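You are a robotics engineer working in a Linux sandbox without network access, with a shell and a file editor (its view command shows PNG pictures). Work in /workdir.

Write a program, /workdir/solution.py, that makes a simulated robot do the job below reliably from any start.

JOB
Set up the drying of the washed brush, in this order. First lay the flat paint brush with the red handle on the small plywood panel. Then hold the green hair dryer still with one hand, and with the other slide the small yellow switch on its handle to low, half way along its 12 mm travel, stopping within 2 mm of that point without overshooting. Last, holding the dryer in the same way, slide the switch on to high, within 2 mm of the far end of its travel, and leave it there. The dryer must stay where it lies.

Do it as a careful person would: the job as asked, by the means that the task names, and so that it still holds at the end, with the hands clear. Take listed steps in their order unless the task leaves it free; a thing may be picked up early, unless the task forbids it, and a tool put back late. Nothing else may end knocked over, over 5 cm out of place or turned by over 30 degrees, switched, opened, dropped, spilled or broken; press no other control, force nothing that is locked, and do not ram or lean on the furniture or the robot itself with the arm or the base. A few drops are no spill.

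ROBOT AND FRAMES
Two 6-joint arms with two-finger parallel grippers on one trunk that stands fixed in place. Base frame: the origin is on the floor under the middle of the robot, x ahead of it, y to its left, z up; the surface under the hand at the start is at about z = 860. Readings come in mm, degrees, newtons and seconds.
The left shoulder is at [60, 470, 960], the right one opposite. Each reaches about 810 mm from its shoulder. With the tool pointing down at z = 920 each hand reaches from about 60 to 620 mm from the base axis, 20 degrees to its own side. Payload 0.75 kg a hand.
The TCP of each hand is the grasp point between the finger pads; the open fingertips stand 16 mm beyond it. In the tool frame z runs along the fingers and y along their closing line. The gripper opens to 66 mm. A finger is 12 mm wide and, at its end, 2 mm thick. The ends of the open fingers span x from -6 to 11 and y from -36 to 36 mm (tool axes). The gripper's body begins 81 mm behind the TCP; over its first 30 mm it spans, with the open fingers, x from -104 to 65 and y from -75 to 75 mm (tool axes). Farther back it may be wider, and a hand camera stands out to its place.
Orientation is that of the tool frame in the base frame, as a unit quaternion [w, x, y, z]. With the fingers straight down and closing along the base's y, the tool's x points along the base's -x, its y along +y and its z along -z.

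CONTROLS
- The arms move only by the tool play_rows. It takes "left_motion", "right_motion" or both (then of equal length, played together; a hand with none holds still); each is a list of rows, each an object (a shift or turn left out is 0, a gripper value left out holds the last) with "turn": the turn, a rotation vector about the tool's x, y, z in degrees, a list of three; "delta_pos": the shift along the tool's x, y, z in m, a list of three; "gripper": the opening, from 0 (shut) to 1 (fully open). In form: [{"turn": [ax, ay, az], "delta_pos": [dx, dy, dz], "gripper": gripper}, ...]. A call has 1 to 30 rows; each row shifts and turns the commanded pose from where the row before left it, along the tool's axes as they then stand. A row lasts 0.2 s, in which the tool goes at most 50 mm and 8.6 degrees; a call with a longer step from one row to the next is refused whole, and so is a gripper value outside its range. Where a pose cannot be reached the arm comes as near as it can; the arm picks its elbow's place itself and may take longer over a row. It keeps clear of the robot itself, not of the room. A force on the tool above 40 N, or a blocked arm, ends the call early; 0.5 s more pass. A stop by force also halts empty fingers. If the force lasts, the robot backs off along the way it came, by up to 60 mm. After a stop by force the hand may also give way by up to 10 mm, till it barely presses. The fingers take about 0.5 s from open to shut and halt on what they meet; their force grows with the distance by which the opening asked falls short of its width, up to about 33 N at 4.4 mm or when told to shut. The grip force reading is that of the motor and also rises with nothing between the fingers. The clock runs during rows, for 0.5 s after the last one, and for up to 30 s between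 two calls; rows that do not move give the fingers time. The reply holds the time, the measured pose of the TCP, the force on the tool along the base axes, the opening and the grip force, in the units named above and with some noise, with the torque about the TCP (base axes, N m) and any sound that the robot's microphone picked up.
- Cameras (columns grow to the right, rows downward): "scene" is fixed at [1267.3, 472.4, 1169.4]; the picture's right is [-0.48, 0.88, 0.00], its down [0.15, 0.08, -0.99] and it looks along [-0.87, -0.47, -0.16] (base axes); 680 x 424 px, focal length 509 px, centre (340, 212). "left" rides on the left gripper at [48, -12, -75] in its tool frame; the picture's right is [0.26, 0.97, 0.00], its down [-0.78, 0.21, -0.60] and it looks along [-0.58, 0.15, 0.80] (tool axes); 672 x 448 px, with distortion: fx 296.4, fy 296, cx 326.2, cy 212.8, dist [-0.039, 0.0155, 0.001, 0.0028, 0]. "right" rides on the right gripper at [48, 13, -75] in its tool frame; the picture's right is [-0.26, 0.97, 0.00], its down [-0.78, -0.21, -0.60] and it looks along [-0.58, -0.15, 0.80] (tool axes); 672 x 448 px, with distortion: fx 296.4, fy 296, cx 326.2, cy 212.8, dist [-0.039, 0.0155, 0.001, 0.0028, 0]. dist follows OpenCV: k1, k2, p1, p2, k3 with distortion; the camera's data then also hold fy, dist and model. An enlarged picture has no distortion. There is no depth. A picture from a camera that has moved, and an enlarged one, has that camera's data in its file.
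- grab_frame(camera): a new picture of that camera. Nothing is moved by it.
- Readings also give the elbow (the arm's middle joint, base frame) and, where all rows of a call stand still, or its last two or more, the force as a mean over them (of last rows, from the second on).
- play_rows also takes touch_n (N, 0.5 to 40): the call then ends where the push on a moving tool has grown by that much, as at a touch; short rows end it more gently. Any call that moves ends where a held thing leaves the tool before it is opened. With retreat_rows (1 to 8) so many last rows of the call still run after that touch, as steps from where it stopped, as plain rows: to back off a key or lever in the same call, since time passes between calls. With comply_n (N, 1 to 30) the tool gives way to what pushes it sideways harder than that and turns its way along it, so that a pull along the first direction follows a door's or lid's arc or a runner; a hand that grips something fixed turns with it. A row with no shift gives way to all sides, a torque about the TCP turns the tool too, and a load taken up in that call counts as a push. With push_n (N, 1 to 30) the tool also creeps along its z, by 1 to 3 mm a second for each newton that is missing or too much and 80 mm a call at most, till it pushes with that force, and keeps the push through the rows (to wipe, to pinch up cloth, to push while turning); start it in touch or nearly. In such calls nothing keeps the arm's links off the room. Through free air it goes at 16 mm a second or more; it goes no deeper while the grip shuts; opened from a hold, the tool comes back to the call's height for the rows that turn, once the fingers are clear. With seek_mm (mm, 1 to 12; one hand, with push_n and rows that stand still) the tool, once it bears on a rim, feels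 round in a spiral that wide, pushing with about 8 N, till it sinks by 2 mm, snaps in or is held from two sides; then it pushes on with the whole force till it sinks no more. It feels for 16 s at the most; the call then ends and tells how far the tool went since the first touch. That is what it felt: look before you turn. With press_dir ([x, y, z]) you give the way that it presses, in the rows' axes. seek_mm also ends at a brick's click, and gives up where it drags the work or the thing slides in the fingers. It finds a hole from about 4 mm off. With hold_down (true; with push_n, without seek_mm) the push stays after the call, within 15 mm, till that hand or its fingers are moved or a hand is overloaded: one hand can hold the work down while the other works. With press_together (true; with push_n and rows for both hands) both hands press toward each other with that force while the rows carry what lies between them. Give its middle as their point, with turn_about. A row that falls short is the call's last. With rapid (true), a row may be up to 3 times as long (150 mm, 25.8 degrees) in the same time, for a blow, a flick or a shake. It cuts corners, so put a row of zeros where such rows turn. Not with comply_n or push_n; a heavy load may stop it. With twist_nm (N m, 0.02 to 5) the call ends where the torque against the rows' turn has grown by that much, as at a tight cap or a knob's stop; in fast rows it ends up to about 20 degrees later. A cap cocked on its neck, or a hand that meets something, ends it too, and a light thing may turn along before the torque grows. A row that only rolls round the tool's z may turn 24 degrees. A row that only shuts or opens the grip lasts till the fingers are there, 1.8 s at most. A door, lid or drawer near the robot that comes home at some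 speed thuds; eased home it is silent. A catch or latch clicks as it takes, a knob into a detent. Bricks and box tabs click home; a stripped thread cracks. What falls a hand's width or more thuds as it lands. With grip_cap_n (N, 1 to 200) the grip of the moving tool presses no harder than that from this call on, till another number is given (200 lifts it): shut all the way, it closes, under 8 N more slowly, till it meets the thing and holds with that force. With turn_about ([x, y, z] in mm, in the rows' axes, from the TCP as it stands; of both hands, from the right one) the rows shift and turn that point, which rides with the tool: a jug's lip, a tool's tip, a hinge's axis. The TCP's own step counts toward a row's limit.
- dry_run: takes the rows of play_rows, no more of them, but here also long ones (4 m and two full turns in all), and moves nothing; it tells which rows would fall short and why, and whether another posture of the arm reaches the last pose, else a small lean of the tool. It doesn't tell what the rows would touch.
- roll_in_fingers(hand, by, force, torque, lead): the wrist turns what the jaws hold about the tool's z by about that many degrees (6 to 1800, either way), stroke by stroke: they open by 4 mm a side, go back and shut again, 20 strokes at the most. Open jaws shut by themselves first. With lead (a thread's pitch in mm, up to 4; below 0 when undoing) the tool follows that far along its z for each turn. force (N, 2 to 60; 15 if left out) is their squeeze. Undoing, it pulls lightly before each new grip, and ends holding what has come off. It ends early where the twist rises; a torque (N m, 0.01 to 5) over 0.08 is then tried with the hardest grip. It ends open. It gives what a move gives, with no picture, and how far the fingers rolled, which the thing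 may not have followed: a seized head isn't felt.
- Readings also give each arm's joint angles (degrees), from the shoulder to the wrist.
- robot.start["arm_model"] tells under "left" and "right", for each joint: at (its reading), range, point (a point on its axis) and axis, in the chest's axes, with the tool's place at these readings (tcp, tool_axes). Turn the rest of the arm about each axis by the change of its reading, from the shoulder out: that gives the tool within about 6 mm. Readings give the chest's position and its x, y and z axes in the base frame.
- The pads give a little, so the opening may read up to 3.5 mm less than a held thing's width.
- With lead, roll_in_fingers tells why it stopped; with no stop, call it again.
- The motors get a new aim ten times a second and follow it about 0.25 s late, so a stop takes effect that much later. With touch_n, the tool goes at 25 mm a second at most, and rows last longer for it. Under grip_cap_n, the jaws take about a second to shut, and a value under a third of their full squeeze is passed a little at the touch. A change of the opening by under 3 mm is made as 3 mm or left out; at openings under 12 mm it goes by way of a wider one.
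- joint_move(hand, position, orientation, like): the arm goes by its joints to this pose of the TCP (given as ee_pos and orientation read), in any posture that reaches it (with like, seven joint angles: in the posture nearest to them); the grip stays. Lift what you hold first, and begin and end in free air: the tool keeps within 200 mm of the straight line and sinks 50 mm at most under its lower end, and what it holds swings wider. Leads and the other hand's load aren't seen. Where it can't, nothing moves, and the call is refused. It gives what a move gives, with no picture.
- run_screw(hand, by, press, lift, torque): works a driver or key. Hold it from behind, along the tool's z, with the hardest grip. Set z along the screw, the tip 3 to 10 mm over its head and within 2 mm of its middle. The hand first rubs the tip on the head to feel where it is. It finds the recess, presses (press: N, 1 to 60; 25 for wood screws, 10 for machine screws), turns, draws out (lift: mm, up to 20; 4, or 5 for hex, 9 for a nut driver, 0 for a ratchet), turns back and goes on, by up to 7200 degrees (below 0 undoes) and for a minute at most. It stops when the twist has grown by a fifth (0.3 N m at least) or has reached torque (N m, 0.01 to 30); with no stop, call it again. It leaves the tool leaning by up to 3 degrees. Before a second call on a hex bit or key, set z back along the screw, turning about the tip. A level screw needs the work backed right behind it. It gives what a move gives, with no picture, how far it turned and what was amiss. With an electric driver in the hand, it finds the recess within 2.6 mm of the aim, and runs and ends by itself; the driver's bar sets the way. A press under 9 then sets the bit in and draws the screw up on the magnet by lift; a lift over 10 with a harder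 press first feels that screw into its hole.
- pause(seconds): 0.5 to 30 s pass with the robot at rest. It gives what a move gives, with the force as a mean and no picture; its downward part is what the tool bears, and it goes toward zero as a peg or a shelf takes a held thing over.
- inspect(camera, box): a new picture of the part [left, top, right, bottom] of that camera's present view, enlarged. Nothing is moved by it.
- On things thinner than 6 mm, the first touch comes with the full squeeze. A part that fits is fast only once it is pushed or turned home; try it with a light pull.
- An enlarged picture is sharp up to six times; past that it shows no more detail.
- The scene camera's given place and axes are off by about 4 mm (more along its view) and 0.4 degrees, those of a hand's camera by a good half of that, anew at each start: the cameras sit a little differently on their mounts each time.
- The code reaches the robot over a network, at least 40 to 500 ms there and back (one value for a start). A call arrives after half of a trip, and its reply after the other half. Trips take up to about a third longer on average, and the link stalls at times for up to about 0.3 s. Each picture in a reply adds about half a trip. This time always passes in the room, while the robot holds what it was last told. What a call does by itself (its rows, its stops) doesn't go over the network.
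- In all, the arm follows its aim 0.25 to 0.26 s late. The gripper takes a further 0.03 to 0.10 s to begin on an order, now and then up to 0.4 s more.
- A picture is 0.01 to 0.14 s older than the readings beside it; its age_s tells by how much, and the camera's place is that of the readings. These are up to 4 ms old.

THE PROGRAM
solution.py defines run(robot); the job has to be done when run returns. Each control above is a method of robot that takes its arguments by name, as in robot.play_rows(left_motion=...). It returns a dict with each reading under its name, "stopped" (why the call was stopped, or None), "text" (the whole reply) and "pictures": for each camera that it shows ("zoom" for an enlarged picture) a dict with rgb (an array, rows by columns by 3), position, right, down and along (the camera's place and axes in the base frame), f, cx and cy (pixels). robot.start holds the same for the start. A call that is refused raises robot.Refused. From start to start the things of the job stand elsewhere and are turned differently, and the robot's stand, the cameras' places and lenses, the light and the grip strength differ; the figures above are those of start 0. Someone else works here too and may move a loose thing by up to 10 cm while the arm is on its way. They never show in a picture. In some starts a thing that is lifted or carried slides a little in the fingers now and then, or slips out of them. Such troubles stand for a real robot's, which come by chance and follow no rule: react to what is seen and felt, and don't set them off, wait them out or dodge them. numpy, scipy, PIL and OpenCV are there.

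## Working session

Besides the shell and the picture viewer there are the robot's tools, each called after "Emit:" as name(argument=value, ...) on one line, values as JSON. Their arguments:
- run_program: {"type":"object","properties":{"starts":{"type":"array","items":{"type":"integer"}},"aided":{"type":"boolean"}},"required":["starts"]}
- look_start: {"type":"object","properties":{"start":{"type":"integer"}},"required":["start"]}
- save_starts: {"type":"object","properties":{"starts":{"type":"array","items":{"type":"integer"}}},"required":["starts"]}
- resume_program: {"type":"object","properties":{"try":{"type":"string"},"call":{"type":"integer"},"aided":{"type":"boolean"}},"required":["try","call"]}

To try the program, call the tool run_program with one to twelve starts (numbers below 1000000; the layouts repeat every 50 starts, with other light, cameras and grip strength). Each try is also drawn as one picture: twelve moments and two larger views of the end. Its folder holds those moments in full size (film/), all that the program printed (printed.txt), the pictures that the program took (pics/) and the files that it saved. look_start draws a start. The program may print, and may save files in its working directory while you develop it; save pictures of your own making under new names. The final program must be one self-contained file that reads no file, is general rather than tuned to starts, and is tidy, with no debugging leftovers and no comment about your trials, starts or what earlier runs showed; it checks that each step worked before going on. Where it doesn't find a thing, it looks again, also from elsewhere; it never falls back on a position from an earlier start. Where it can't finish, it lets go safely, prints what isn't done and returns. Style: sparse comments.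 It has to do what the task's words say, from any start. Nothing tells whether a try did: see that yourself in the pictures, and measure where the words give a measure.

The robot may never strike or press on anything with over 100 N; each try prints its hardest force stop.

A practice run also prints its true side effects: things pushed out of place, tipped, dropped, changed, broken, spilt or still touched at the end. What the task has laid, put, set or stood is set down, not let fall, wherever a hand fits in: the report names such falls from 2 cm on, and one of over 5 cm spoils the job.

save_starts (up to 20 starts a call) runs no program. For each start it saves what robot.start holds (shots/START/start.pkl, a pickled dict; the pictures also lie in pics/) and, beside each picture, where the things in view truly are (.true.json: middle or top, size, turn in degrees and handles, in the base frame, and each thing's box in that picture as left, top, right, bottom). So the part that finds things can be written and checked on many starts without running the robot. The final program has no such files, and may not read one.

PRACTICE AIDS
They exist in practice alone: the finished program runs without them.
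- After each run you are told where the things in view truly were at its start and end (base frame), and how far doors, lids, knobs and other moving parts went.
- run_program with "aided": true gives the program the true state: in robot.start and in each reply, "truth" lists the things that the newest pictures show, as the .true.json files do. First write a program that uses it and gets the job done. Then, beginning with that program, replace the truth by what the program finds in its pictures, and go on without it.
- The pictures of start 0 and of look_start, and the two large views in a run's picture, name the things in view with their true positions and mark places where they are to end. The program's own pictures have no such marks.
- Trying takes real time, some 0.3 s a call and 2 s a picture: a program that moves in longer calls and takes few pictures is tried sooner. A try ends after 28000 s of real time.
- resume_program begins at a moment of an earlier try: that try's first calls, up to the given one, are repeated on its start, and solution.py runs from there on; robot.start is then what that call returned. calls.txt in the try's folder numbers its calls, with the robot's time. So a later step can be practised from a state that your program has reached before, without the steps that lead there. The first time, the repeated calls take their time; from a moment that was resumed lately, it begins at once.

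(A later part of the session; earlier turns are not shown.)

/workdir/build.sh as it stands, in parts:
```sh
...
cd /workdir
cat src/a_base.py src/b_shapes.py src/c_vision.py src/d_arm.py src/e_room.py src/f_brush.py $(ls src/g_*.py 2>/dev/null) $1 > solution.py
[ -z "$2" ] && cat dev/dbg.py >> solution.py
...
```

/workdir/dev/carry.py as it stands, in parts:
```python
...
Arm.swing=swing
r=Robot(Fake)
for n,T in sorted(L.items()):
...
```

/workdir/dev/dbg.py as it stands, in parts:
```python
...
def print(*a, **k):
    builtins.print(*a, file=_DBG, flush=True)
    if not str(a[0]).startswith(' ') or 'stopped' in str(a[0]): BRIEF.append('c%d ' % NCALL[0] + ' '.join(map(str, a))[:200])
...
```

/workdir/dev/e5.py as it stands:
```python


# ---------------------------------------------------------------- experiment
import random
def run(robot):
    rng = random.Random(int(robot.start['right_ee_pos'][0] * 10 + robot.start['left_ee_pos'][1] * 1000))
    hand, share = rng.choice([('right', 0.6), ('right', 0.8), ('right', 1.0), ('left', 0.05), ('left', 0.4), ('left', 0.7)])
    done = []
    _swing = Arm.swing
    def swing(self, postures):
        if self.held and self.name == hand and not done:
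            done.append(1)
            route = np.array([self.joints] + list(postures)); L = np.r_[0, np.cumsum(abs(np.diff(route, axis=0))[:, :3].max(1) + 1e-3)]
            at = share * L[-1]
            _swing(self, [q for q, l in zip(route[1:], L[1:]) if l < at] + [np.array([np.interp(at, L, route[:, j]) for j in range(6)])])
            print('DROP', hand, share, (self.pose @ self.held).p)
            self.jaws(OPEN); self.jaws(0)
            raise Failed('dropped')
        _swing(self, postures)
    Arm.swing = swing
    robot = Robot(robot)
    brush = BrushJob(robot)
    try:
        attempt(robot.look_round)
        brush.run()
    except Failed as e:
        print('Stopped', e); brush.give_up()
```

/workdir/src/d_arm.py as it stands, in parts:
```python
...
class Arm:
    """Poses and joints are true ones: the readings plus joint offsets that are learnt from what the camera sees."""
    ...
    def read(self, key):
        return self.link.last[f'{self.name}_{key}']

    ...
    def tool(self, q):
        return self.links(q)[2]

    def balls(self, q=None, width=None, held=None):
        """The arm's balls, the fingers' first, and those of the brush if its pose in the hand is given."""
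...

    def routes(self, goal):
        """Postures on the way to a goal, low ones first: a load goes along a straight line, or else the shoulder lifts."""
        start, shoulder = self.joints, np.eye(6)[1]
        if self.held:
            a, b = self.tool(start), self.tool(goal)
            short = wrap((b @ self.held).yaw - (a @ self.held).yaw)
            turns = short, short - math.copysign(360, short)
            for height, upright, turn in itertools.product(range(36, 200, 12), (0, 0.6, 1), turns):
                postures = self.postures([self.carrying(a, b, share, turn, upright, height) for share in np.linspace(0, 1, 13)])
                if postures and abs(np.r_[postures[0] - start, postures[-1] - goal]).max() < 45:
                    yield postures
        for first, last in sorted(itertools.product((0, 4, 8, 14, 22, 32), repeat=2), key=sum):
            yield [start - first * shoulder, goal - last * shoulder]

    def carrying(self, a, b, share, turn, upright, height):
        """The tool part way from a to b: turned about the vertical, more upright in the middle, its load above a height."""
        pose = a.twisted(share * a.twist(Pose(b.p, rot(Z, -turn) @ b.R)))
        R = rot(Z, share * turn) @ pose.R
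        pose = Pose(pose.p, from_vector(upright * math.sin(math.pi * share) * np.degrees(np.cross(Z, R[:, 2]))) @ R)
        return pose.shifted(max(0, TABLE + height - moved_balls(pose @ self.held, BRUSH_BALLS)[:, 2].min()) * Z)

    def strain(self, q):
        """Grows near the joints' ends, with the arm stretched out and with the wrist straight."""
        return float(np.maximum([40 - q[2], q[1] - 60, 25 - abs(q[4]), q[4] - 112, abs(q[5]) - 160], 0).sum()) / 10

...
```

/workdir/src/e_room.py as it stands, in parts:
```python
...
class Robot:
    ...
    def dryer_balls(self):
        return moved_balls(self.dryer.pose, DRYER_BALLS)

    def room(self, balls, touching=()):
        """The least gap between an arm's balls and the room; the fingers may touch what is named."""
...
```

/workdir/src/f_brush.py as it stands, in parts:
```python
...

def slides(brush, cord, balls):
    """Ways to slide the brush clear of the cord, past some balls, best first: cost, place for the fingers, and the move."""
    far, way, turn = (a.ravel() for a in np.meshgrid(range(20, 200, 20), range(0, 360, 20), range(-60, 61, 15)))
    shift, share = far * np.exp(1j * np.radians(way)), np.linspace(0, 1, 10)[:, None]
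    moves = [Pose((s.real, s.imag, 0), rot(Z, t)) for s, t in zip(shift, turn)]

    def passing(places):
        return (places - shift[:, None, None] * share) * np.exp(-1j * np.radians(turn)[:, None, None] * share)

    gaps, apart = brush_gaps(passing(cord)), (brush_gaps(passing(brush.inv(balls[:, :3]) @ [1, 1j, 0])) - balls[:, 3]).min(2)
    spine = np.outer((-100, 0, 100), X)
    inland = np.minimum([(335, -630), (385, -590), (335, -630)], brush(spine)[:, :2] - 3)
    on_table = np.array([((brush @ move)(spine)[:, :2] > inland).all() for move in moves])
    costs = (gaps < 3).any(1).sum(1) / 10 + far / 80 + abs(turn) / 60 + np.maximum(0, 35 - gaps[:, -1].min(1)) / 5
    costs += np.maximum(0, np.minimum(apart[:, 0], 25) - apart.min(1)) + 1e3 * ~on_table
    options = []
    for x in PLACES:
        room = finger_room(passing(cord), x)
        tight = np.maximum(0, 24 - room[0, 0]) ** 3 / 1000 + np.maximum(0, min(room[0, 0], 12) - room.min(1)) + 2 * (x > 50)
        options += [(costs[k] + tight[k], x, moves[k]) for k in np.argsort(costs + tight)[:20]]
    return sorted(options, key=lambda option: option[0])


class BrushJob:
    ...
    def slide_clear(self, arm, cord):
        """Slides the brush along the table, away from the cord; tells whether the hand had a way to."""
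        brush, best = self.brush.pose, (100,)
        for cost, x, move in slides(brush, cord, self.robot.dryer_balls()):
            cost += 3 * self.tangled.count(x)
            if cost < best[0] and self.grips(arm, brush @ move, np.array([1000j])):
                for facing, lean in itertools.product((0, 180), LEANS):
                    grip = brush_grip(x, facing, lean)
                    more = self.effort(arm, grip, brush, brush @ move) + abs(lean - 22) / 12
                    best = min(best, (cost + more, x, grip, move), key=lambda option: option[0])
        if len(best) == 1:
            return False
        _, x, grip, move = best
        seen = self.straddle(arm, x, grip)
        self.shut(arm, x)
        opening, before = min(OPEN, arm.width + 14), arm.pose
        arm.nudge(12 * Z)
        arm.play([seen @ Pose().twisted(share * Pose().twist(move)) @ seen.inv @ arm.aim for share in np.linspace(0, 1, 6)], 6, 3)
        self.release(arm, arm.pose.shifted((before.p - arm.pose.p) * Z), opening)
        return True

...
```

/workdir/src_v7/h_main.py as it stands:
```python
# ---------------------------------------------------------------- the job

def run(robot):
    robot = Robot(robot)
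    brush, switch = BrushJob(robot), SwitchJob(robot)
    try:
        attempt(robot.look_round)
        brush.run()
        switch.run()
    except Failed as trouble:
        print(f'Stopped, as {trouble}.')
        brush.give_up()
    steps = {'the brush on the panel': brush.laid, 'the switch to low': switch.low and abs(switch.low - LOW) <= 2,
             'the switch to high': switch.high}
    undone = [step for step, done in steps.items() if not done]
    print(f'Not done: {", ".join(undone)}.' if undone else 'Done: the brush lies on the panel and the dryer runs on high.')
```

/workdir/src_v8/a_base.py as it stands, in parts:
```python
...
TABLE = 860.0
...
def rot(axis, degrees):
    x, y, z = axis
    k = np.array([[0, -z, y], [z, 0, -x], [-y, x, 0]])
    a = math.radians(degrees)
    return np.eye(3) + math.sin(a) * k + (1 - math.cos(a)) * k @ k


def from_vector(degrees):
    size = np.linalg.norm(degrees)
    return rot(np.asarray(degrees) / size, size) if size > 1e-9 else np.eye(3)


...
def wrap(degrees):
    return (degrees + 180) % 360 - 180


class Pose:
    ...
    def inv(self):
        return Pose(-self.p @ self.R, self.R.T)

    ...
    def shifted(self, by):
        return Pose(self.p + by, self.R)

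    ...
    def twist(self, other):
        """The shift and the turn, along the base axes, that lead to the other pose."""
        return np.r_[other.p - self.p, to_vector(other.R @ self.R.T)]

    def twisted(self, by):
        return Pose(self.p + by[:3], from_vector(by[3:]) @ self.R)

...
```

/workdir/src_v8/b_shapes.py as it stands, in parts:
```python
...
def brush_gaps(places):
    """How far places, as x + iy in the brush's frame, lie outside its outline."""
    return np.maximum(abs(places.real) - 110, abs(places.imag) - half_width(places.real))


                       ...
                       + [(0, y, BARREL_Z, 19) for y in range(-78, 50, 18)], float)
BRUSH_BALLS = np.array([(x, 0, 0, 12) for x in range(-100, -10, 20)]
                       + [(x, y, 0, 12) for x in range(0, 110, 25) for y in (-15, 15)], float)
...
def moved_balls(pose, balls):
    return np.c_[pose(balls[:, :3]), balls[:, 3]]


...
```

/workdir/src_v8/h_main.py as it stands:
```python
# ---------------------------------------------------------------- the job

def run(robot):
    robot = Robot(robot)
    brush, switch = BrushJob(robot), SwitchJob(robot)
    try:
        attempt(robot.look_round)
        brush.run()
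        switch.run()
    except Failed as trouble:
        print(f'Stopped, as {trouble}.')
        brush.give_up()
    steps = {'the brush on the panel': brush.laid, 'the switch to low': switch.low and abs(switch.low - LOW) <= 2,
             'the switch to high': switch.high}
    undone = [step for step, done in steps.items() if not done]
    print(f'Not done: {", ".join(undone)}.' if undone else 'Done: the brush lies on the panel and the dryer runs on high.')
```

```bash
cd /workdir; python3 - <<'E'
p='src/d_arm.py'; s=open(p).read()
old=s[s.index('    def carrying(self'):s.index('    def strain(self, q):')]
new='''    def carrying(self, a, b, share, turn, upright, height):
        """The tool part way from a to b, more upright in the middle, with its load that high and back from the table's edge."""
        pose = a.twisted(share * a.twist(Pose(b.p, rot(Z, -turn) @ b.R)))
        R, bulge = rot(Z, share * turn) @ pose.R, math.sin(math.pi * share)
        pose = Pose(pose.p, from_vector(upright * bulge * np.degrees(np.cross(Z, R[:, 2]))) @ R)
        load = (pose @ self.held)(BRUSH_BALLS[:, :3])
        return pose.shifted(np.maximum(0, (bulge * (400 - load[:, 0].mean()), 0, TABLE + height - load[:, 2].min())))

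'''
s=s.replace(old,new); open(p,'w').write(s)
E
./build.sh src/h_main.py nodbg; python3 dev/carry.py
cat > /tmp/why.py <<'E'
src=open('dev/carry.py').read()
src=src.replace("r=Robot(Fake)","""
_routes=Arm.routes
def routes(self,goal):
    for k,R in enumerate(_routes(self,goal)):
        if self.held and self.name=='left' and k%3==0 and k<16:
            print('\\n   ',[round(r.room(self.balls(q,held=self.held))) for q in [self.joints]+list(R)+[goal]],end='')
        yield R
Arm.routes=routes
L={k:v for k,v in L.items() if k in (22,33)}
r=Robot(Fake)""")
exec(src)
E
python3 /tmp/why.py
```

```text
1516 solution.py
 0 | r n14 z  46..145.. 65 xmin 370 tilt 15 j5  47 | l n14 z  65.. 84.. 71 xmin 370 tilt  0 j5  46  0.6s
 1 | r n13 z  46.. 89.. 50 xmin 398 tilt 24 j5  61 | l n 3 z  50..315.. 71 xmin 381 tilt 66 j5  48  0.9s
 2 | r n14 z  46.. 97.. 50 xmin 358 tilt 15 j5  34 | l n14 z  50.. 96.. 71 xmin 370 tilt  0 j5  44  0.6s
 3 | r n14 z  46..125.. 80 xmin 387 tilt 24 j5  40 | l n14 z  80.. 84.. 71 xmin 420 tilt  0 j5  47  0.7s
 4 | r n14 z  46..145.. 80 xmin 420 tilt 15 j5  49 | l n14 z  80.. 84.. 71 xmin 420 tilt  0 j5  43  0.6s
 5 | r n14 z  46..114.. 50 xmin 370 tilt 18 j5  65 | l n14 z  50.. 84.. 71 xmin 370 tilt  0 j5  53  0.5s
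 6 | r n14 z  46..101.. 50 xmin 363 tilt 24 j5  50 | l n14 z  50..106.. 71 xmin 369 tilt 13 j5  55  1.6s
 7 | r n14 z  46..132.. 80 xmin 370 tilt  0 j5  40 | l n14 z  80.. 84.. 71 xmin 370 tilt  0 j5  68  0.7s
 8 | r n13 z  46.. 66.. 50 xmin 370 tilt 11 j5  57 | l n14 z  50.. 96.. 71 xmin 370 tilt  0 j5  55  0.4s
 9 | r n14 z  46.. 96.. 50 xmin 370 tilt  0 j5  38 | l n14 z  50.. 84.. 71 xmin 370 tilt  0 j5  33  0.6s
10 | r n14 z  46..113.. 50 xmin 370 tilt 24 j5  40 | l n14 z  50..121.. 71 xmin 370 tilt 21 j5  55  0.5s
11 | r n13 z  46..138..110 xmin 370 tilt 18 j5  71 | l n14 z 110..120.. 71 xmin 370 tilt  0 j5  60  0.9s
12 | r n14 z  46..145.. 65 xmin 370 tilt 15 j5  33 | l n14 z  65.. 84.. 71 xmin 370 tilt  0 j5  50  0.6s
13 | r n14 z  46..132.. 80 xmin 420 tilt  0 j5  61 | l n14 z  80.. 84.. 71 xmin 404 tilt  0 j5  48  0.7s
14 | r n 3 z  46..217.. 80 xmin 418 tilt 35 j5  72 | l n14 z  80.. 84.. 71 xmin 385 tilt  0 j5  51  1.0s
15 | r n14 z  46..145.. 50 xmin 370 tilt 15 j5  44 | l n14 z  50.. 84.. 71 xmin 370 tilt  0 j5  64  0.7s
16 | r n14 z  46..121.. 80 xmin 420 tilt  0 j5  69 | l n14 z  80.. 84.. 71 xmin 420 tilt  0 j5  49  0.7s
17 | r n14 z  46..109.. 80 xmin 368 tilt 15 j5  69 | l n14 z  80..108.. 71 xmin 370 tilt  0 j5  52  0.6s
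18 | r n 3 z  46..340.. 80 xmin 341 tilt 63 j5  41 | l n14 z  80.. 84.. 71 xmin 383 tilt  1 j5  45  0.9s
19 | r n14 z  46..133.. 80 xmin 420 tilt 15 j5  46 | l n14 z  80.. 84.. 71 xmin 410 tilt  0 j5  44  0.7s
21 | r n14 z  46..132.. 80 xmin 420 tilt  0 j5  72 | l n14 z  80.. 84.. 71 xmin 385 tilt  1 j5  45  0.8s
22 | r n14 z  46.. 96.. 50 xmin 370 tilt  0 j5  43 | l n 3 z  50..100.. 71 xmin 370 tilt  4 j5  66  0.9s
24 | r n 3 z  46..449.. 80 xmin 366 tilt 68 j5  50 | l n14 z  80..106.. 71 xmin 420 tilt 13 j5  44  1.0s
27 | r n14 z  46..130.. 95 xmin 370 tilt  6 j5  74 | l n14 z  95..136.. 71 xmin 366 tilt 16 j5  39  0.9s
30 | r n14 z  46..114.. 80 xmin 397 tilt 18 j5  72 | l n14 z  80.. 84.. 71 xmin 420 tilt  0 j5  58  0.6s
31 | r n 3 z  46..317.. 80 xmin 352 tilt 61 j5  46 | l n14 z  80.. 84.. 71 xmin 420 tilt  0 j5  62  0.9s
32 | r n 3 z  46..226.. 50 xmin 317 tilt 55 j5  58 | l n14 z  50.. 84.. 71 xmin 370 tilt  0 j5  51  1.7s
33 | r n14 z  46..109.. 50 xmin 402 tilt 15 j5  59 | l n 3 z  50..301.. 71 xmin 399 tilt 58 j5  43  1.6s
34 | r n14 z  46..138.. 80 xmin 404 tilt 18 j5  72 | l n14 z  80.. 84.. 71 xmin 420 tilt  0 j5  71  0.6s
37 | r n14 z  46..145.. 80 xmin 370 tilt 15 j5  35 | l n14 z  80.. 84.. 71 xmin 370 tilt  0 j5  56  0.6s
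38 | r n14 z  46..125.. 50 xmin 370 tilt 24 j5  43 | l n14 z  50..121.. 71 xmin 369 tilt 21 j5  66  0.5s
22 | r n14 z  46.. 96.. 50 xmin 370 tilt  0 j5  43
    [38, 38, 28, 10, 8, 10, 12, 14, 15, 17, 19, 21, 22, 19, 19]
    [38, 38, 28, 10, 8, 10, 12, 14, 15, 17, 19, 21, 22, 19, 19]
    [38, 43, 32, 16, 13, 13, 13, 14, 15, 17, 19, 21, 22, 19, 19]
    [38, 50, 40, 27, 25, 25, 25, 25, 25, 25, 25, 25, 25, 19, 19]
    [38, 57, 49, 38, 37, 37, 37, 37, 37, 37, 37, 37, 30, 19, 19]
    [38, 66, 59, 50, 49, 49, 49, 49, 49, 49, 49, 48, 30, 19, 19] | l n 3 z  50..100.. 71 xmin 370 tilt  4 j5  66  0.8s
33 | r n14 z  46..109.. 50 xmin 402 tilt 15 j5  59
    [38, 38, 40, 38, 34, 34, 13, 14, 15, 17, 19, 20, 5, 24, 24]
    [38, 38, 40, 38, 34, 34, 13, 14, 15, 17, 19, 20, 5, 24, 24]
    [38, 48, 48, 41, 36, 36, 14, 14, 15, 17, 19, 20, 5, 24, 24]
    [38, 60, 59, 48, 43, 43, 26, 25, 25, 25, 25, 20, 5, 25, 24]
    [38, 72, 66, 56, 52, 52, 37, 37, 37, 37, 37, 20, 5, 37, 24]
    [38, 83, 74, 65, 61, 61, 49, 49, 49, 49, 49, 20, 5, 41, 24] | l n 3 z  50..301.. 71 xmin 399 tilt 58 j5  43  1.4s
```

```bash
cd /workdir; python3 - <<'E'
p='src/d_arm.py'; s=open(p).read()
old=s[s.index('    def routes(self, goal):'):s.index('    def strain(self, q):')]
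new='''    def routes(self, goal):
        """Postures on the way to a goal, low ones first: a load goes along a line, or else the shoulder lifts the arm."""
        start, shoulder = self.joints, np.eye(6)[1]
        if self.held:
            a, b = self.tool(start), self.tool(goal)
            short = wrap((b @ self.held).yaw - (a @ self.held).yaw)
            turns = short, short - math.copysign(360, short)
            for manner in itertools.product((400, 350), range(36, 150, 12), (0, 0.6, 1), turns):
                postures = self.postures(self.carrying(a, b, share, *manner) for share in np.linspace(0, 1, 13))
                if postures and abs(np.r_[postures[0] - start, postures[-1] - goal]).max() < 45:
                    yield postures
        for first, last in sorted(itertools.product((0, 4, 8, 14, 22, 32), repeat=2), key=sum):
            yield [start - first * shoulder, goal - last * shoulder]

    def carrying(self, a, b, share, inland, height, upright, turn):
        """The tool part way from a to b, more upright in the middle, with its load that high and back from the table's edge."""
        pose = a.twisted(share * a.twist(Pose(b.p, rot(Z, -turn) @ b.R)))
        R, bulge = rot(Z, share * turn) @ pose.R, math.sin(math.pi * share)
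        pose = Pose(pose.p, from_vector(upright * bulge * np.degrees(np.cross(Z, R[:, 2]))) @ R)
        load = (pose @ self.held)(BRUSH_BALLS[:, :3])
        return pose.shifted(np.maximum(0, (bulge * (inland - load[:, 0].mean()), 0, TABLE + height - load[:, 2].min())))

'''
s=s.replace(old,new); open(p,'w').write(s)
E
./build.sh src/h_main.py nodbg; python3 dev/carry.py
```

```text
1516 solution.py
 0 | r n14 z  46..145.. 65 xmin 370 tilt 15 j5  47 | l n14 z  65.. 84.. 71 xmin 370 tilt  0 j5  46  0.5s
 1 | r n13 z  46.. 89.. 50 xmin 398 tilt 24 j5  61 | l n14 z  50..112.. 71 xmin 363 tilt 16 j5  48  0.6s
 2 | r n14 z  46.. 97.. 50 xmin 358 tilt 15 j5  34 | l n14 z  50.. 96.. 71 xmin 370 tilt  0 j5  44  0.5s
 3 | r n14 z  46..125.. 80 xmin 387 tilt 24 j5  40 | l n14 z  80.. 84.. 71 xmin 420 tilt  0 j5  47  0.6s
 4 | r n14 z  46..145.. 80 xmin 420 tilt 15 j5  49 | l n14 z  80.. 84.. 71 xmin 420 tilt  0 j5  43  0.6s
 5 | r n14 z  46..114.. 50 xmin 370 tilt 18 j5  65 | l n14 z  50.. 84.. 71 xmin 370 tilt  0 j5  53  0.4s
 6 | r n14 z  46..101.. 50 xmin 363 tilt 24 j5  50 | l n14 z  50..106.. 71 xmin 369 tilt 13 j5  55  1.9s
 7 | r n14 z  46..132.. 80 xmin 370 tilt  0 j5  40 | l n14 z  80.. 84.. 71 xmin 370 tilt  0 j5  68  0.6s
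 8 | r n13 z  46.. 66.. 50 xmin 370 tilt 11 j5  57 | l n14 z  50.. 96.. 71 xmin 370 tilt  0 j5  55  0.4s
 9 | r n14 z  46.. 96.. 50 xmin 370 tilt  0 j5  38 | l n14 z  50.. 84.. 71 xmin 370 tilt  0 j5  33  0.5s
10 | r n14 z  46..113.. 50 xmin 370 tilt 24 j5  40 | l n14 z  50..121.. 71 xmin 370 tilt 21 j5  55  0.5s
11 | r n13 z  46..138..110 xmin 370 tilt 18 j5  71 | l n14 z 110..120.. 71 xmin 370 tilt  0 j5  60  0.9s
12 | r n14 z  46..145.. 65 xmin 370 tilt 15 j5  33 | l n14 z  65.. 84.. 71 xmin 370 tilt  0 j5  50  0.6s
13 | r n14 z  46..132.. 80 xmin 420 tilt  0 j5  61 | l n14 z  80.. 84.. 71 xmin 404 tilt  0 j5  48  0.7s
14 | r n14 z  46..126.. 80 xmin 388 tilt 18 j5  72 | l n14 z  80.. 84.. 71 xmin 385 tilt  0 j5  51  1.0s
15 | r n14 z  46..145.. 50 xmin 370 tilt 15 j5  44 | l n14 z  50.. 84.. 71 xmin 370 tilt  0 j5  64  0.6s
16 | r n14 z  46..121.. 80 xmin 420 tilt  0 j5  69 | l n14 z  80.. 84.. 71 xmin 420 tilt  0 j5  49  0.7s
17 | r n14 z  46..109.. 80 xmin 368 tilt 15 j5  69 | l n14 z  80..108.. 71 xmin 370 tilt  0 j5  52  0.5s
18 | r n 3 z  46..340.. 80 xmin 341 tilt 63 j5  41 | l n14 z  80.. 84.. 71 xmin 383 tilt  1 j5  45  0.9s
19 | r n14 z  46..133.. 80 xmin 420 tilt 15 j5  46 | l n14 z  80.. 84.. 71 xmin 410 tilt  0 j5  44  0.7s
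21 | r n14 z  46..132.. 80 xmin 420 tilt  0 j5  72 | l n14 z  80.. 84.. 71 xmin 385 tilt  1 j5  45  0.8s
22 | r n14 z  46.. 96.. 50 xmin 370 tilt  0 j5  43 | l n 3 z  50..100.. 71 xmin 370 tilt  4 j5  66  1.1s
24 | r n14 z  46..137.. 80 xmin 355 tilt 24 j5  50 | l n14 z  80..106.. 71 xmin 420 tilt 13 j5  44  0.9s
27 | r n14 z  46..130.. 95 xmin 370 tilt  6 j5  74 | l n14 z  95..136.. 71 xmin 366 tilt 16 j5  39  0.9s
30 | r n14 z  46..114.. 80 xmin 397 tilt 18 j5  72 | l n14 z  80.. 84.. 71 xmin 420 tilt  0 j5  58  0.6s
31 | r n14 z  46..109.. 80 xmin 355 tilt 15 j5  46 | l n14 z  80.. 84.. 71 xmin 420 tilt  0 j5  62  0.7s
32 | r n 3 z  46..226.. 50 xmin 317 tilt 55 j5  58 | l n14 z  50.. 84.. 71 xmin 370 tilt  0 j5  51  2.1s
33 | r n14 z  46..109.. 50 xmin 402 tilt 15 j5  59 | l n 3 z  50..301.. 71 xmin 399 tilt 58 j5  43  2.1s
34 | r n14 z  46..138.. 80 xmin 404 tilt 18 j5  72 | l n14 z  80.. 84.. 71 xmin 420 tilt  0 j5  71  0.6s
37 | r n14 z  46..145.. 80 xmin 370 tilt 15 j5  35 | l n14 z  80.. 84.. 71 xmin 370 tilt  0 j5  56  0.6s
38 | r n14 z  46..125.. 50 xmin 370 tilt 24 j5  43 | l n14 z  50..121.. 71 xmin 369 tilt 21 j5  66  0.6s
```

```bash
cd /workdir; python3 - <<'E'
p='src/d_arm.py'; s=open(p).read()
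s=s.replace("itertools.product((400, 350), range(36","itertools.product((400, 350, 300), range(36"); open(p,'w').write(s)
p='src/b_shapes.py'; s=open(p).read()
s=s.replace("BRUSH_BALLS = np.array(","PANEL_BALLS = np.array([(x, y, -9, 25) for x in range(-105, 106, 35) for y in range(-80, 81, 40)], float)\nBRUSH_BALLS = np.array("); open(p,'w').write(s)
p='src/f_brush.py'; s=open(p).read()
s=s.replace('''def slides(brush, cord, balls):
    """Ways to slide the brush clear of the cord, past some balls, best first: cost, place for the fingers, and the move."""''','''def slides(brush, cord, things):
    """Ways to slide the brush clear of the cord, past things, best first: cost, place for the fingers, and the move."""''')
s=s.replace('''    gaps, apart = brush_gaps(passing(cord)), (brush_gaps(passing(brush.inv(balls[:, :3]) @ [1, 1j, 0])) - balls[:, 3]).min(2)
    spine = np.outer((-100, 0, 100), X)
''','''    gaps, spine = brush_gaps(passing(cord)), np.outer((-100, 0, 100), X)
''')
s=s.replace('''    costs += np.maximum(0, np.minimum(apart[:, 0], 25) - apart.min(1)) + 1e3 * ~on_table
''','''    costs += 1e3 * ~on_table
    for balls in things:
        apart = (brush_gaps(passing(brush.inv(balls[:, :3]) @ [1, 1j, 0])) - balls[:, 3]).min(2)
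        costs += np.maximum(0, np.minimum(apart[:, 0], 25) - apart.min(1))
''')
s=s.replace("slides(brush, cord, self.robot.dryer_balls()):","slides(brush, cord, (self.robot.dryer_balls(), moved_balls(self.panel.pose, PANEL_BALLS))):")
open(p,'w').write(s)
E
./build.sh dev/e5.py; grep -n "def slides" -A28 src/f_brush.py
```

```text
1645 solution.py
24:def slides(brush, cord, things):
25-    """Ways to slide the brush clear of the cord, past things, best first: cost, place for the fingers, and the move."""
26-    far, way, turn = (a.ravel() for a in np.meshgrid(range(20, 200, 20), range(0, 360, 20), range(-60, 61, 15)))
27-    shift, share = far * np.exp(1j * np.radians(way)), np.linspace(0, 1, 10)[:, None]
28-    moves = [Pose((s.real, s.imag, 0), rot(Z, t)) for s, t in zip(shift, turn)]
29-
30-    def passing(places):
31-        return (places - shift[:, None, None] * share) * np.exp(-1j * np.radians(turn)[:, None, None] * share)
32-
33-    gaps, spine = brush_gaps(passing(cord)), np.outer((-100, 0, 100), X)
34-    inland = np.minimum([(335, -630), (385, -590), (335, -630)], brush(spine)[:, :2] - 3)
35-    on_table = np.array([((brush @ move)(spine)[:, :2] > inland).all() for move in moves])
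36-    costs = (gaps < 3).any(1).sum(1) / 10 + far / 80 + abs(turn) / 60 + np.maximum(0, 35 - gaps[:, -1].min(1)) / 5
37-    costs += 1e3 * ~on_table
38-    for balls in things:
39-        apart = (brush_gaps(passing(brush.inv(balls[:, :3]) @ [1, 1j, 0])) - balls[:, 3]).min(2)
40-        costs += np.maximum(0, np.minimum(apart[:, 0], 25) - apart.min(1))
41-    options = []
42-    for x in PLACES:
43-        room = finger_room(passing(cord), x)
44-        tight = np.maximum(0, 24 - room[0, 0]) ** 3 / 1000 + np.maximum(0, min(room[0, 0], 12) - room.min(1)) + 2 * (x > 50)
45-        options += [(costs[k] + tight[k], x, moves[k]) for k in np.argsort(costs + tight)[:20]]
46-    return sorted(options, key=lambda option: option[0])
47-
48-
49-class BrushJob:
50-    def __init__(self, robot):
51-        self.robot, self.brush, self.panel = robot, robot.brush, robot.panel
52-        self.left, self.right = robot.left, robot.right
```

Emit:
run_program(starts=[13,15,17,21,1,6,18,24,27,33,38,14], aided=true)

```text
start 13: the program ran to its end; ended at 566 s after 461 calls; force stops 0; side effects: flat brush was dropped, not set down; paint brush was let fall 8 cm into its place; picture: runs/038_start13/film.png
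truly, at the start (base frame, mm): paint brush middle [465.0, -385.0, 868.0], turned -102.0 degrees; plywood painting panel middle [404.0, 270.0, 869.0], turned -60.0 degrees; hair dryer middle [448.0, -93.0, 891.0], turned -141.0 degrees; hair dryer switch middle [406.0, -108.0, 910.0], slid to -0.0 (shut 0.0, open 12.0)
truly, at the end (base frame, mm): paint brush middle [411.0, -35.0, 878.0], turned -34.0 degrees; plywood painting panel middle [404.0, 270.0, 869.0], turned -60.0 degrees; hair dryer middle [442.0, -98.0, 891.0], turned -136.0 degrees; hair dryer switch middle [401.0, -117.0, 911.0], slid to -0.0 (shut 0.0, open 12.0)
truly, parts that move: hair dryer switch slides from 0 (shut) to 12 (open) mm: -0 at the start, -0 to -0 on the way, -0 at the end; hair dryer impeller turns from 0 (shut) to 360 (open) degrees: -0.3 at the start, -0.3 to -0.3 on the way, -0.3 at the end
x36/66 | right ferrule | c46 DROP right 0.6 [394.5 -43.1 992.2] | c48 Brush: dropped. | g-6 | x-92/49 | c78 Brush: the left hand has missed the brush. | g2 | g-1 | x-92/49 | slid | g2 | g2 | x-92/33 | c173 Brush: the left hand has missed the brush. | g3 | g2 | x-92/33 | slid | g3 | x-92/48 | c262 Brush: the left hand has missed the brush. | g3 | x-92/49 | c292 Brush: the left hand has missed the brush. | g2 | x-92/49 | c324 Brush: the left hand has missed the brush. | g5 | g2 | x-92/44 | c355 Brush: the left hand has missed the brush. | g3 | g2 | x-92/35 | c389 Brush: the left hand has missed the brush. | g4 | g4 | x-92/33 | c421 Brush: the left hand has missed the brush. | g4 | g4 | x-92/33 | c457 Brush: the left hand has missed the brush. | c461 Stopped the brush could not be brought to the panel

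start 15: the program ran to its end; ended at 162 s after 98 calls; force stops 0; side effects: none; picture: runs/038_start15/film.png
truly, at the start (base frame, mm): paint brush middle [544.0, -341.0, 868.0], turned -135.0 degrees; plywood painting panel middle [485.0, 374.0, 869.0], turned -93.0 degrees; hair dryer middle [480.0, -99.0, 891.0], turned 58.0 degrees; hair dryer switch middle [516.0, -71.0, 911.0], slid to -0.0 (shut 0.0, open 12.0); hair dryer impeller middle [454.0, -16.0, 900.0], turned to -1.6 degrees (shut 0.0, open 360.0)
truly, at the end (base frame, mm): paint brush middle [478.0, 373.0, 886.0], turned 84.0 degrees; plywood painting panel middle [479.0, 375.0, 869.0], turned -94.0 degrees; hair dryer middle [480.0, -99.0, 891.0], turned 58.0 degrees; hair dryer switch middle [516.0, -71.0, 911.0], slid to -0.0 (shut 0.0, open 12.0); spray can cap middle [685.0, 550.0, 1034.0], turned -80.0 degrees; black spray can middle [685.0, 550.0, 943.0], turned -80.0 degrees; spray can cap middle [820.0, 515.0, 1034.0], turned -105.0 degrees; webbing spray can middle [647.0, 722.0, 929.0], turned -53.0 degrees
truly, parts that move: hair dryer switch slides from 0 (shut) to 12 (open) mm: -0 at the start, -0 to -0 on the way, -0 at the end; hair dryer impeller turns from 0 (shut) to 360 (open) degrees: -1.6 at the start, -1.6 to -1.6 on the way, -1.6 at the end
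x36/65 | right ferrule | c44 DROP right 0.8 [383.2  96.8 993.9] | c46 Brush: dropped. | x-76/50 | left handle | laid c98

start 17: the program ran to its end; ended at 415 s after 258 calls; force stops 0; side effects: flat brush on the floor; flat brush was dropped, not set down; paint brush was let fall 88 cm into its place; picture: runs/038_start17/film.png
truly, at the start (base frame, mm): paint brush middle [368.0, -408.0, 868.0], turned 118.0 degrees; plywood painting panel middle [402.0, 248.0, 869.0], turned 92.0 degrees; hair dryer middle [439.0, -33.0, 888.0], turned -33.0 degrees; hair dryer switch middle [462.0, -67.0, 914.0], slid to -0.0 (shut 0.0, open 12.0); hair dryer impeller middle [520.0, -8.0, 906.0], turned to -1.3 degrees (shut 0.0, open 360.0)
truly, at the end (base frame, mm): plywood painting panel middle [402.0, 248.0, 869.0], turned 92.0 degrees; hair dryer middle [439.0, -33.0, 888.0], turned -33.0 degrees; hair dryer switch middle [462.0, -67.0, 913.0], slid to -0.0 (shut 0.0, open 12.0); black spray can middle [635.0, 500.0, 943.0], turned -80.0 degrees; webbing spray can middle [597.0, 672.0, 929.0], turned -53.0 degrees
truly, parts that move: hair dryer switch slides from 0 (shut) to 12 (open) mm: -0 at the start, -0 to -0 on the way, -0 at the end; hair dryer impeller turns from 0 (shut) to 360 (open) degrees: -1.3 at the start, -1.3 to -1.2 on the way, -1.2 at the end
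x-76/50 | right handle | c39 DROP right 0.8 [382.8  45.1 955.9] | c41 Brush: dropped. | c63 Brush: the brush is not to be seen. | c82 Brush: the brush is not to be seen. | c101 Brush: the brush is not to be seen. | c120 Brush: the brush is not to be seen. | c139 Brush: the brush is not to be seen. | c158 Brush: the brush is not to be seen. | c181 Brush: the brush is not to be seen. | c200 Brush: the brush is not to be seen. | c219 Brush: the brush is not to be seen. | c238 Brush: the brush is not to be seen. | c257 Brush: the brush is not to be seen. | c258 Stopped the brush could not be brought to the panel

start 21: the program ran to its end; ended at 186 s after 120 calls; force stops 0; side effects: none; picture: runs/038_start21/film.png
truly, at the start (base frame, mm): paint brush middle [453.0, -377.0, 868.0], turned 151.0 degrees; plywood painting panel middle [442.0, 181.0, 869.0], turned 160.0 degrees; hair dryer middle [370.0, -118.0, 891.0], turned 10.0 degrees; hair dryer switch middle [414.0, -126.0, 910.0], slid to -0.0 (shut 0.0, open 12.0); hair dryer impeller middle [415.0, -44.0, 900.0], turned to -0.6 degrees (shut 0.0, open 360.0)
truly, at the end (base frame, mm): paint brush middle [443.0, 175.0, 886.0], turned -20.0 degrees; plywood painting panel middle [440.0, 176.0, 869.0], turned 161.0 degrees; hair dryer middle [370.0, -118.0, 891.0], turned 10.0 degrees; hair dryer switch middle [414.0, -126.0, 910.0], slid to -0.0 (shut 0.0, open 12.0); hair dryer impeller middle [415.0, -44.0, 900.0], turned to -0.6 degrees (shut 0.0, open 360.0); white canvas middle [775.0, 235.0, 870.0], turned -90.0 degrees
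truly, parts that move: hair dryer switch slides from 0 (shut) to 12 (open) mm: -0 at the start, -0 to -0 on the way, -0 at the end; hair dryer impeller turns from 0 (shut) to 360 (open) degrees: -0.6 at the start, -0.6 to -0.6 on the way, -0.6 at the end
x-76/50 | right handle | left ferrule | c68 DROP left 0.7 [424.9 226.3 937.2] | c70 Brush: dropped. | x-76/50 | left handle | laid c120

start 1: the program ran to its end; ended at 225 s after 166 calls; force stops 0; side effects: none; picture: runs/038_start1/film.png
truly, at the start (base frame, mm): paint brush middle [519.0, -402.0, 868.0], turned -50.0 degrees; plywood painting panel middle [455.0, 216.0, 869.0], turned -165.0 degrees; hair dryer middle [549.0, -189.0, 892.0], turned -90.0 degrees; hair dryer switch middle [534.0, -231.0, 911.0], slid to -0.0 (shut 0.0, open 12.0); spray can cap middle [685.0, 450.0, 1034.0], turned -80.0 degrees; spray nozzle middle [647.0, 622.0, 1008.0], slid to -0.0 (shut 0.0, open 3.0); black spray can middle [685.0, 450.0, 943.0], turned -80.0 degrees; webbing spray can middle [647.0, 622.0, 929.0], turned -53.0 degrees; grey painted glass shard middle [471.0, 806.0, 865.0], turned -90.0 degrees; white painted glass shard middle [528.0, 805.0, 865.0], turned -90.0 degrees; spray can cap middle [820.0, 415.0, 1034.0], turned -105.0 degrees
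truly, at the end (base frame, mm): paint brush middle [451.0, 209.0, 886.0], turned -165.0 degrees; plywood painting panel middle [456.0, 214.0, 869.0], turned -165.0 degrees; hair dryer middle [549.0, -189.0, 891.0], turned -90.0 degrees; hair dryer switch middle [534.0, -230.0, 911.0], slid to -0.0 (shut 0.0, open 12.0); spray can cap middle [685.0, 450.0, 1034.0], turned -80.0 degrees; black spray can middle [685.0, 450.0, 943.0], turned -80.0 degrees; spray can cap middle [820.0, 415.0, 1034.0], turned -105.0 degrees; white spray can middle [820.0, 415.0, 943.0], turned -105.0 degrees
truly, parts that move: hair dryer switch slides from 0 (shut) to 12 (open) mm: -0 at the start, -0 to -0 on the way, -0 at the end; spray nozzle slides from 0 (shut) to 3 (open) mm: -0 at the start, -0 to -0 on the way, -0 at the end
x-76/50 | right handle | left ferrule | c60 DROP left 0.05 [421.8 -60.9 919. ] | c62 Brush: dropped. | g6 | x46/66 | slid | x36/64 | left ferrule | laid c166

start 6: the program ran to its end; ended at 156 s after 104 calls; force stops 0; side effects: none; picture: runs/038_start6/film.png
truly, at the start (base frame, mm): paint brush middle [487.0, -420.0, 868.0], turned -50.0 degrees; plywood painting panel middle [473.0, 315.0, 869.0], turned -146.0 degrees; hair dryer middle [554.0, -86.0, 891.0], turned 90.0 degrees; hair dryer switch middle [570.0, -44.0, 911.0], slid to -0.0 (shut 0.0, open 12.0)
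truly, at the end (base frame, mm): paint brush middle [472.0, 318.0, 886.0], turned -145.0 degrees; plywood painting panel middle [473.0, 315.0, 869.0], turned -146.0 degrees; hair dryer middle [554.0, -86.0, 891.0], turned 90.0 degrees; hair dryer switch middle [570.0, -44.0, 911.0], slid to -0.0 (shut 0.0, open 12.0)
truly, parts that move: hair dryer switch slides from 0 (shut) to 12 (open) mm: -0 at the start, -0 to -0 on the way, -0 at the end; hair dryer impeller turns from 0 (shut) to 360 (open) degrees: -1.6 at the start, -1.6 to -1.6 on the way, -1.6 at the end
x-76/49 | right handle | c44 DROP right 1.0 [370.8  -1.3 898.6] | c46 Brush: dropped. | x36/65 | left ferrule | laid c104

start 18: the program ran to its end; ended at 219 s after 147 calls; force stops 0; side effects: none; picture: runs/038_start18/film.png
truly, at the start (base frame, mm): paint brush middle [454.0, -220.0, 868.0], turned 5.0 degrees; plywood painting panel middle [423.0, 321.0, 869.0], turned -178.0 degrees; hair dryer middle [433.0, 14.0, 888.0], turned -87.0 degrees
truly, at the end (base frame, mm): paint brush middle [418.0, 320.0, 886.0], turned -176.0 degrees; plywood painting panel middle [423.0, 323.0, 869.0], turned -178.0 degrees; hair dryer middle [433.0, 14.0, 888.0], turned -87.0 degrees; hair dryer switch middle [420.0, -25.0, 914.0], slid to -0.0 (shut 0.0, open 12.0)
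truly, parts that move: hair dryer switch slides from 0 (shut) to 12 (open) mm: -0 at the start, -0 to -0 on the way, -0 at the end; hair dryer impeller turns from 0 (shut) to 360 (open) degrees: -1.7 at the start, -1.7 to -1.7 on the way, -1.7 at the end
g-12 | g-14 | g-15 | x70/60 | slid | g32 | g36 | x-76/50 | right handle | c86 DROP right 1.0 [422.3 121.9 945.6] | c88 Brush: dropped. | x36/66 | left ferrule | laid c147

start 24: the program ran to its end; ended at 375 s after 258 calls; force stops 0; side effects: flat brush on the floor; flat brush was dropped, not set down; picture: runs/038_start24/film.png
truly, at the start (base frame, mm): paint brush middle [496.0, -431.0, 868.0], turned -39.0 degrees; plywood painting panel middle [426.0, 237.0, 869.0], turned 153.0 degrees; hair dryer middle [459.0, -115.0, 891.0], turned 55.0 degrees; hair dryer switch middle [496.0, -90.0, 911.0], slid to -0.0 (shut 0.0, open 12.0); hair dryer impeller middle [437.0, -32.0, 900.0], turned to -1.6 degrees (shut 0.0, open 360.0)
truly, at the end (base frame, mm): plywood painting panel middle [426.0, 237.0, 869.0], turned 153.0 degrees; hair dryer middle [459.0, -115.0, 891.0], turned 55.0 degrees; hair dryer switch middle [496.0, -90.0, 910.0], slid to -0.0 (shut 0.0, open 12.0); spray can cap middle [635.0, 500.0, 1034.0], turned -80.0 degrees; black spray can middle [635.0, 500.0, 943.0], turned -80.0 degrees; spray nozzle middle [597.0, 672.0, 1008.0], slid to -0.0 (shut 0.0, open 3.0); webbing spray can middle [597.0, 672.0, 929.0], turned -53.0 degrees
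truly, parts that move: hair dryer switch slides from 0 (shut) to 12 (open) mm: -0 at the start, -0 to -0 on the way, -0 at the end; hair dryer impeller turns from 0 (shut) to 360 (open) degrees: -1.6 at the start, -1.6 to -1.5 on the way, -1.5 at the end; spray nozzle slides from 0 (shut) to 3 (open) mm: -0 at the start, -0 to -0 on the way, -0 at the end
x-76/50 | right handle | c43 DROP right 0.8 [345.8  27.8 958.9] | c45 Brush: dropped. | c67 Brush: the brush is not to be seen. | c86 Brush: the brush is not to be seen. | c105 Brush: the brush is not to be seen. | c124 Brush: the brush is not to be seen. | c143 Brush: the brush is not to be seen. | c162 Brush: the brush is not to be seen. | c181 Brush: the brush is not to be seen. | c200 Brush: the brush is not to be seen. | c219 Brush: the brush is not to be seen. | c238 Brush: the brush is not to be seen. | c257 Brush: the brush is not to be seen. | c258 Stopped the brush could not be brought to the panel

start 27: the program ran to its end; ended at 197 s after 115 calls; force stops 0; side effects: none; picture: runs/038_start27/film.png
truly, at the start (base frame, mm): paint brush middle [494.0, -411.0, 868.0], turned 179.0 degrees; plywood painting panel middle [456.0, 300.0, 869.0], turned 0.0 degrees; hair dryer middle [394.0, -67.0, 888.0], turned -14.0 degrees; hair dryer switch middle [427.0, -91.0, 914.0], slid to -0.0 (shut 0.0, open 12.0); hair dryer impeller middle [462.0, -17.0, 906.0], turned to -1.4 degrees (shut 0.0, open 360.0)
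truly, at the end (base frame, mm): paint brush middle [460.0, 285.0, 886.0], turned -2.0 degrees; plywood painting panel middle [455.0, 293.0, 869.0], turned 1.0 degrees; hair dryer middle [394.0, -67.0, 888.0], turned -14.0 degrees; hair dryer switch middle [427.0, -91.0, 914.0], slid to -0.0 (shut 0.0, open 12.0); hair dryer impeller middle [462.0, -17.0, 906.0], turned to -1.4 degrees (shut 0.0, open 360.0)
truly, parts that move: hair dryer switch slides from 0 (shut) to 12 (open) mm: -0 at the start, -0 to -0 on the way, -0 at the end; hair dryer impeller turns from 0 (shut) to 360 (open) degrees: -1.4 at the start, -1.4 to -1.4 on the way, -1.4 at the end
x-76/50 | right handle | left ferrule | c59 DROP left 0.4 [391.6 217.7 975.6] | c61 Brush: dropped. | x-76/50 | left handle | laid c115

start 33: the program ran to its end; ended at 154 s after 116 calls; force stops 0; side effects: none; picture: runs/038_start33/film.png
truly, at the start (base frame, mm): paint brush middle [414.0, -395.0, 868.0], turned -144.0 degrees; plywood painting panel middle [468.0, 340.0, 869.0], turned 178.0 degrees; hair dryer middle [458.0, -108.0, 891.0], turned -114.0 degrees; hair dryer switch middle [427.0, -140.0, 910.0], slid to -0.0 (shut 0.0, open 12.0)
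truly, at the end (base frame, mm): paint brush middle [479.0, 335.0, 886.0], turned -26.0 degrees; plywood painting panel middle [468.0, 341.0, 869.0], turned 178.0 degrees; hair dryer middle [458.0, -108.0, 891.0], turned -114.0 degrees; hair dryer switch middle [426.0, -140.0, 911.0], slid to -0.0 (shut 0.0, open 12.0); spray can cap middle [635.0, 500.0, 1034.0], turned -80.0 degrees; black spray can middle [635.0, 500.0, 943.0], turned -80.0 degrees; white spray can middle [770.0, 465.0, 943.0], turned -105.0 degrees; webbing spray can middle [597.0, 672.0, 929.0], turned -53.0 degrees
truly, parts that move: hair dryer switch slides from 0 (shut) to 12 (open) mm: -0 at the start, -0 to -0 on the way, -0 at the end; hair dryer impeller turns from 0 (shut) to 360 (open) degrees: -0.4 at the start, -0.4 to -0.4 on the way, -0.4 at the end
x-76/50 | right handle | left ferrule | c58 DROP left 0.4 [ 419.   265.8 1035.7] | c60 Brush: dropped. | x-76/50 | left handle | laid c116

start 38: the program ran to its end; ended at 256 s after 141 calls; force stops 0; side effects: none; picture: runs/038_start38/film.png
truly, at the start (base frame, mm): paint brush middle [560.0, -386.0, 868.0], turned 136.0 degrees; plywood painting panel middle [472.0, 314.0, 869.0], turned 78.0 degrees; hair dryer middle [527.0, -103.0, 891.0], turned 46.0 degrees; hair dryer switch middle [567.0, -83.0, 911.0], slid to -0.0 (shut 0.0, open 12.0); hair dryer impeller middle [518.0, -17.0, 900.0], turned to -1.6 degrees (shut 0.0, open 360.0)
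truly, at the end (base frame, mm): paint brush middle [471.0, 309.0, 886.0], turned -101.0 degrees; plywood painting panel middle [474.0, 314.0, 869.0], turned 78.0 degrees; hair dryer middle [527.0, -103.0, 891.0], turned 46.0 degrees; hair dryer switch middle [567.0, -83.0, 911.0], slid to -0.0 (shut 0.0, open 12.0); spray can cap middle [685.0, 500.0, 1034.0], turned -80.0 degrees; black spray can middle [685.0, 500.0, 943.0], turned -80.0 degrees; spray can cap middle [820.0, 465.0, 1034.0], turned -105.0 degrees
truly, parts that move: hair dryer switch slides from 0 (shut) to 12 (open) mm: -0 at the start, -0 to -0 on the way, -0 at the end; hair dryer impeller turns from 0 (shut) to 360 (open) degrees: -1.6 at the start, -1.6 to -1.6 on the way, -1.6 at the end
x36/66 | right ferrule | left handle | c69 DROP left 0.4 [385.8  69.8 970. ] | c71 Brush: dropped. | c84 Brush: the brush is not where the left hand saw it. | x36/66 | left ferrule | laid c141

start 14: the program ran to its end; ended at 221 s after 153 calls; force stops 0; side effects: none; picture: runs/038_start14/film.png
truly, at the start (base frame, mm): paint brush middle [511.0, -387.0, 868.0], turned -109.0 degrees; plywood painting panel middle [452.0, 176.0, 869.0], turned 174.0 degrees; hair dryer middle [408.0, -69.0, 891.0], turned -115.0 degrees; hair dryer switch middle [377.0, -101.0, 910.0], slid to -0.0 (shut 0.0, open 12.0)
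truly, at the end (base frame, mm): paint brush middle [451.0, 185.0, 886.0], turned 173.0 degrees; plywood painting panel middle [451.0, 180.0, 869.0], turned 173.0 degrees; hair dryer middle [409.0, -69.0, 891.0], turned -115.0 degrees; hair dryer switch middle [377.0, -101.0, 911.0], slid to -0.0 (shut 0.0, open 12.0); white canvas middle [775.0, 185.0, 870.0], turned -90.0 degrees
truly, parts that move: hair dryer switch slides from 0 (shut) to 12 (open) mm: -0 at the start, -0 to -0 on the way, -0 at the end
g-1 | g-3 | g-4 | x-76/50 | slid | g20 | g20 | x-76/50 | right handle | c92 DROP right 0.8 [408.2  18.2 949.8] | c94 Brush: dropped. | x36/66 | left ferrule | laid c153
```

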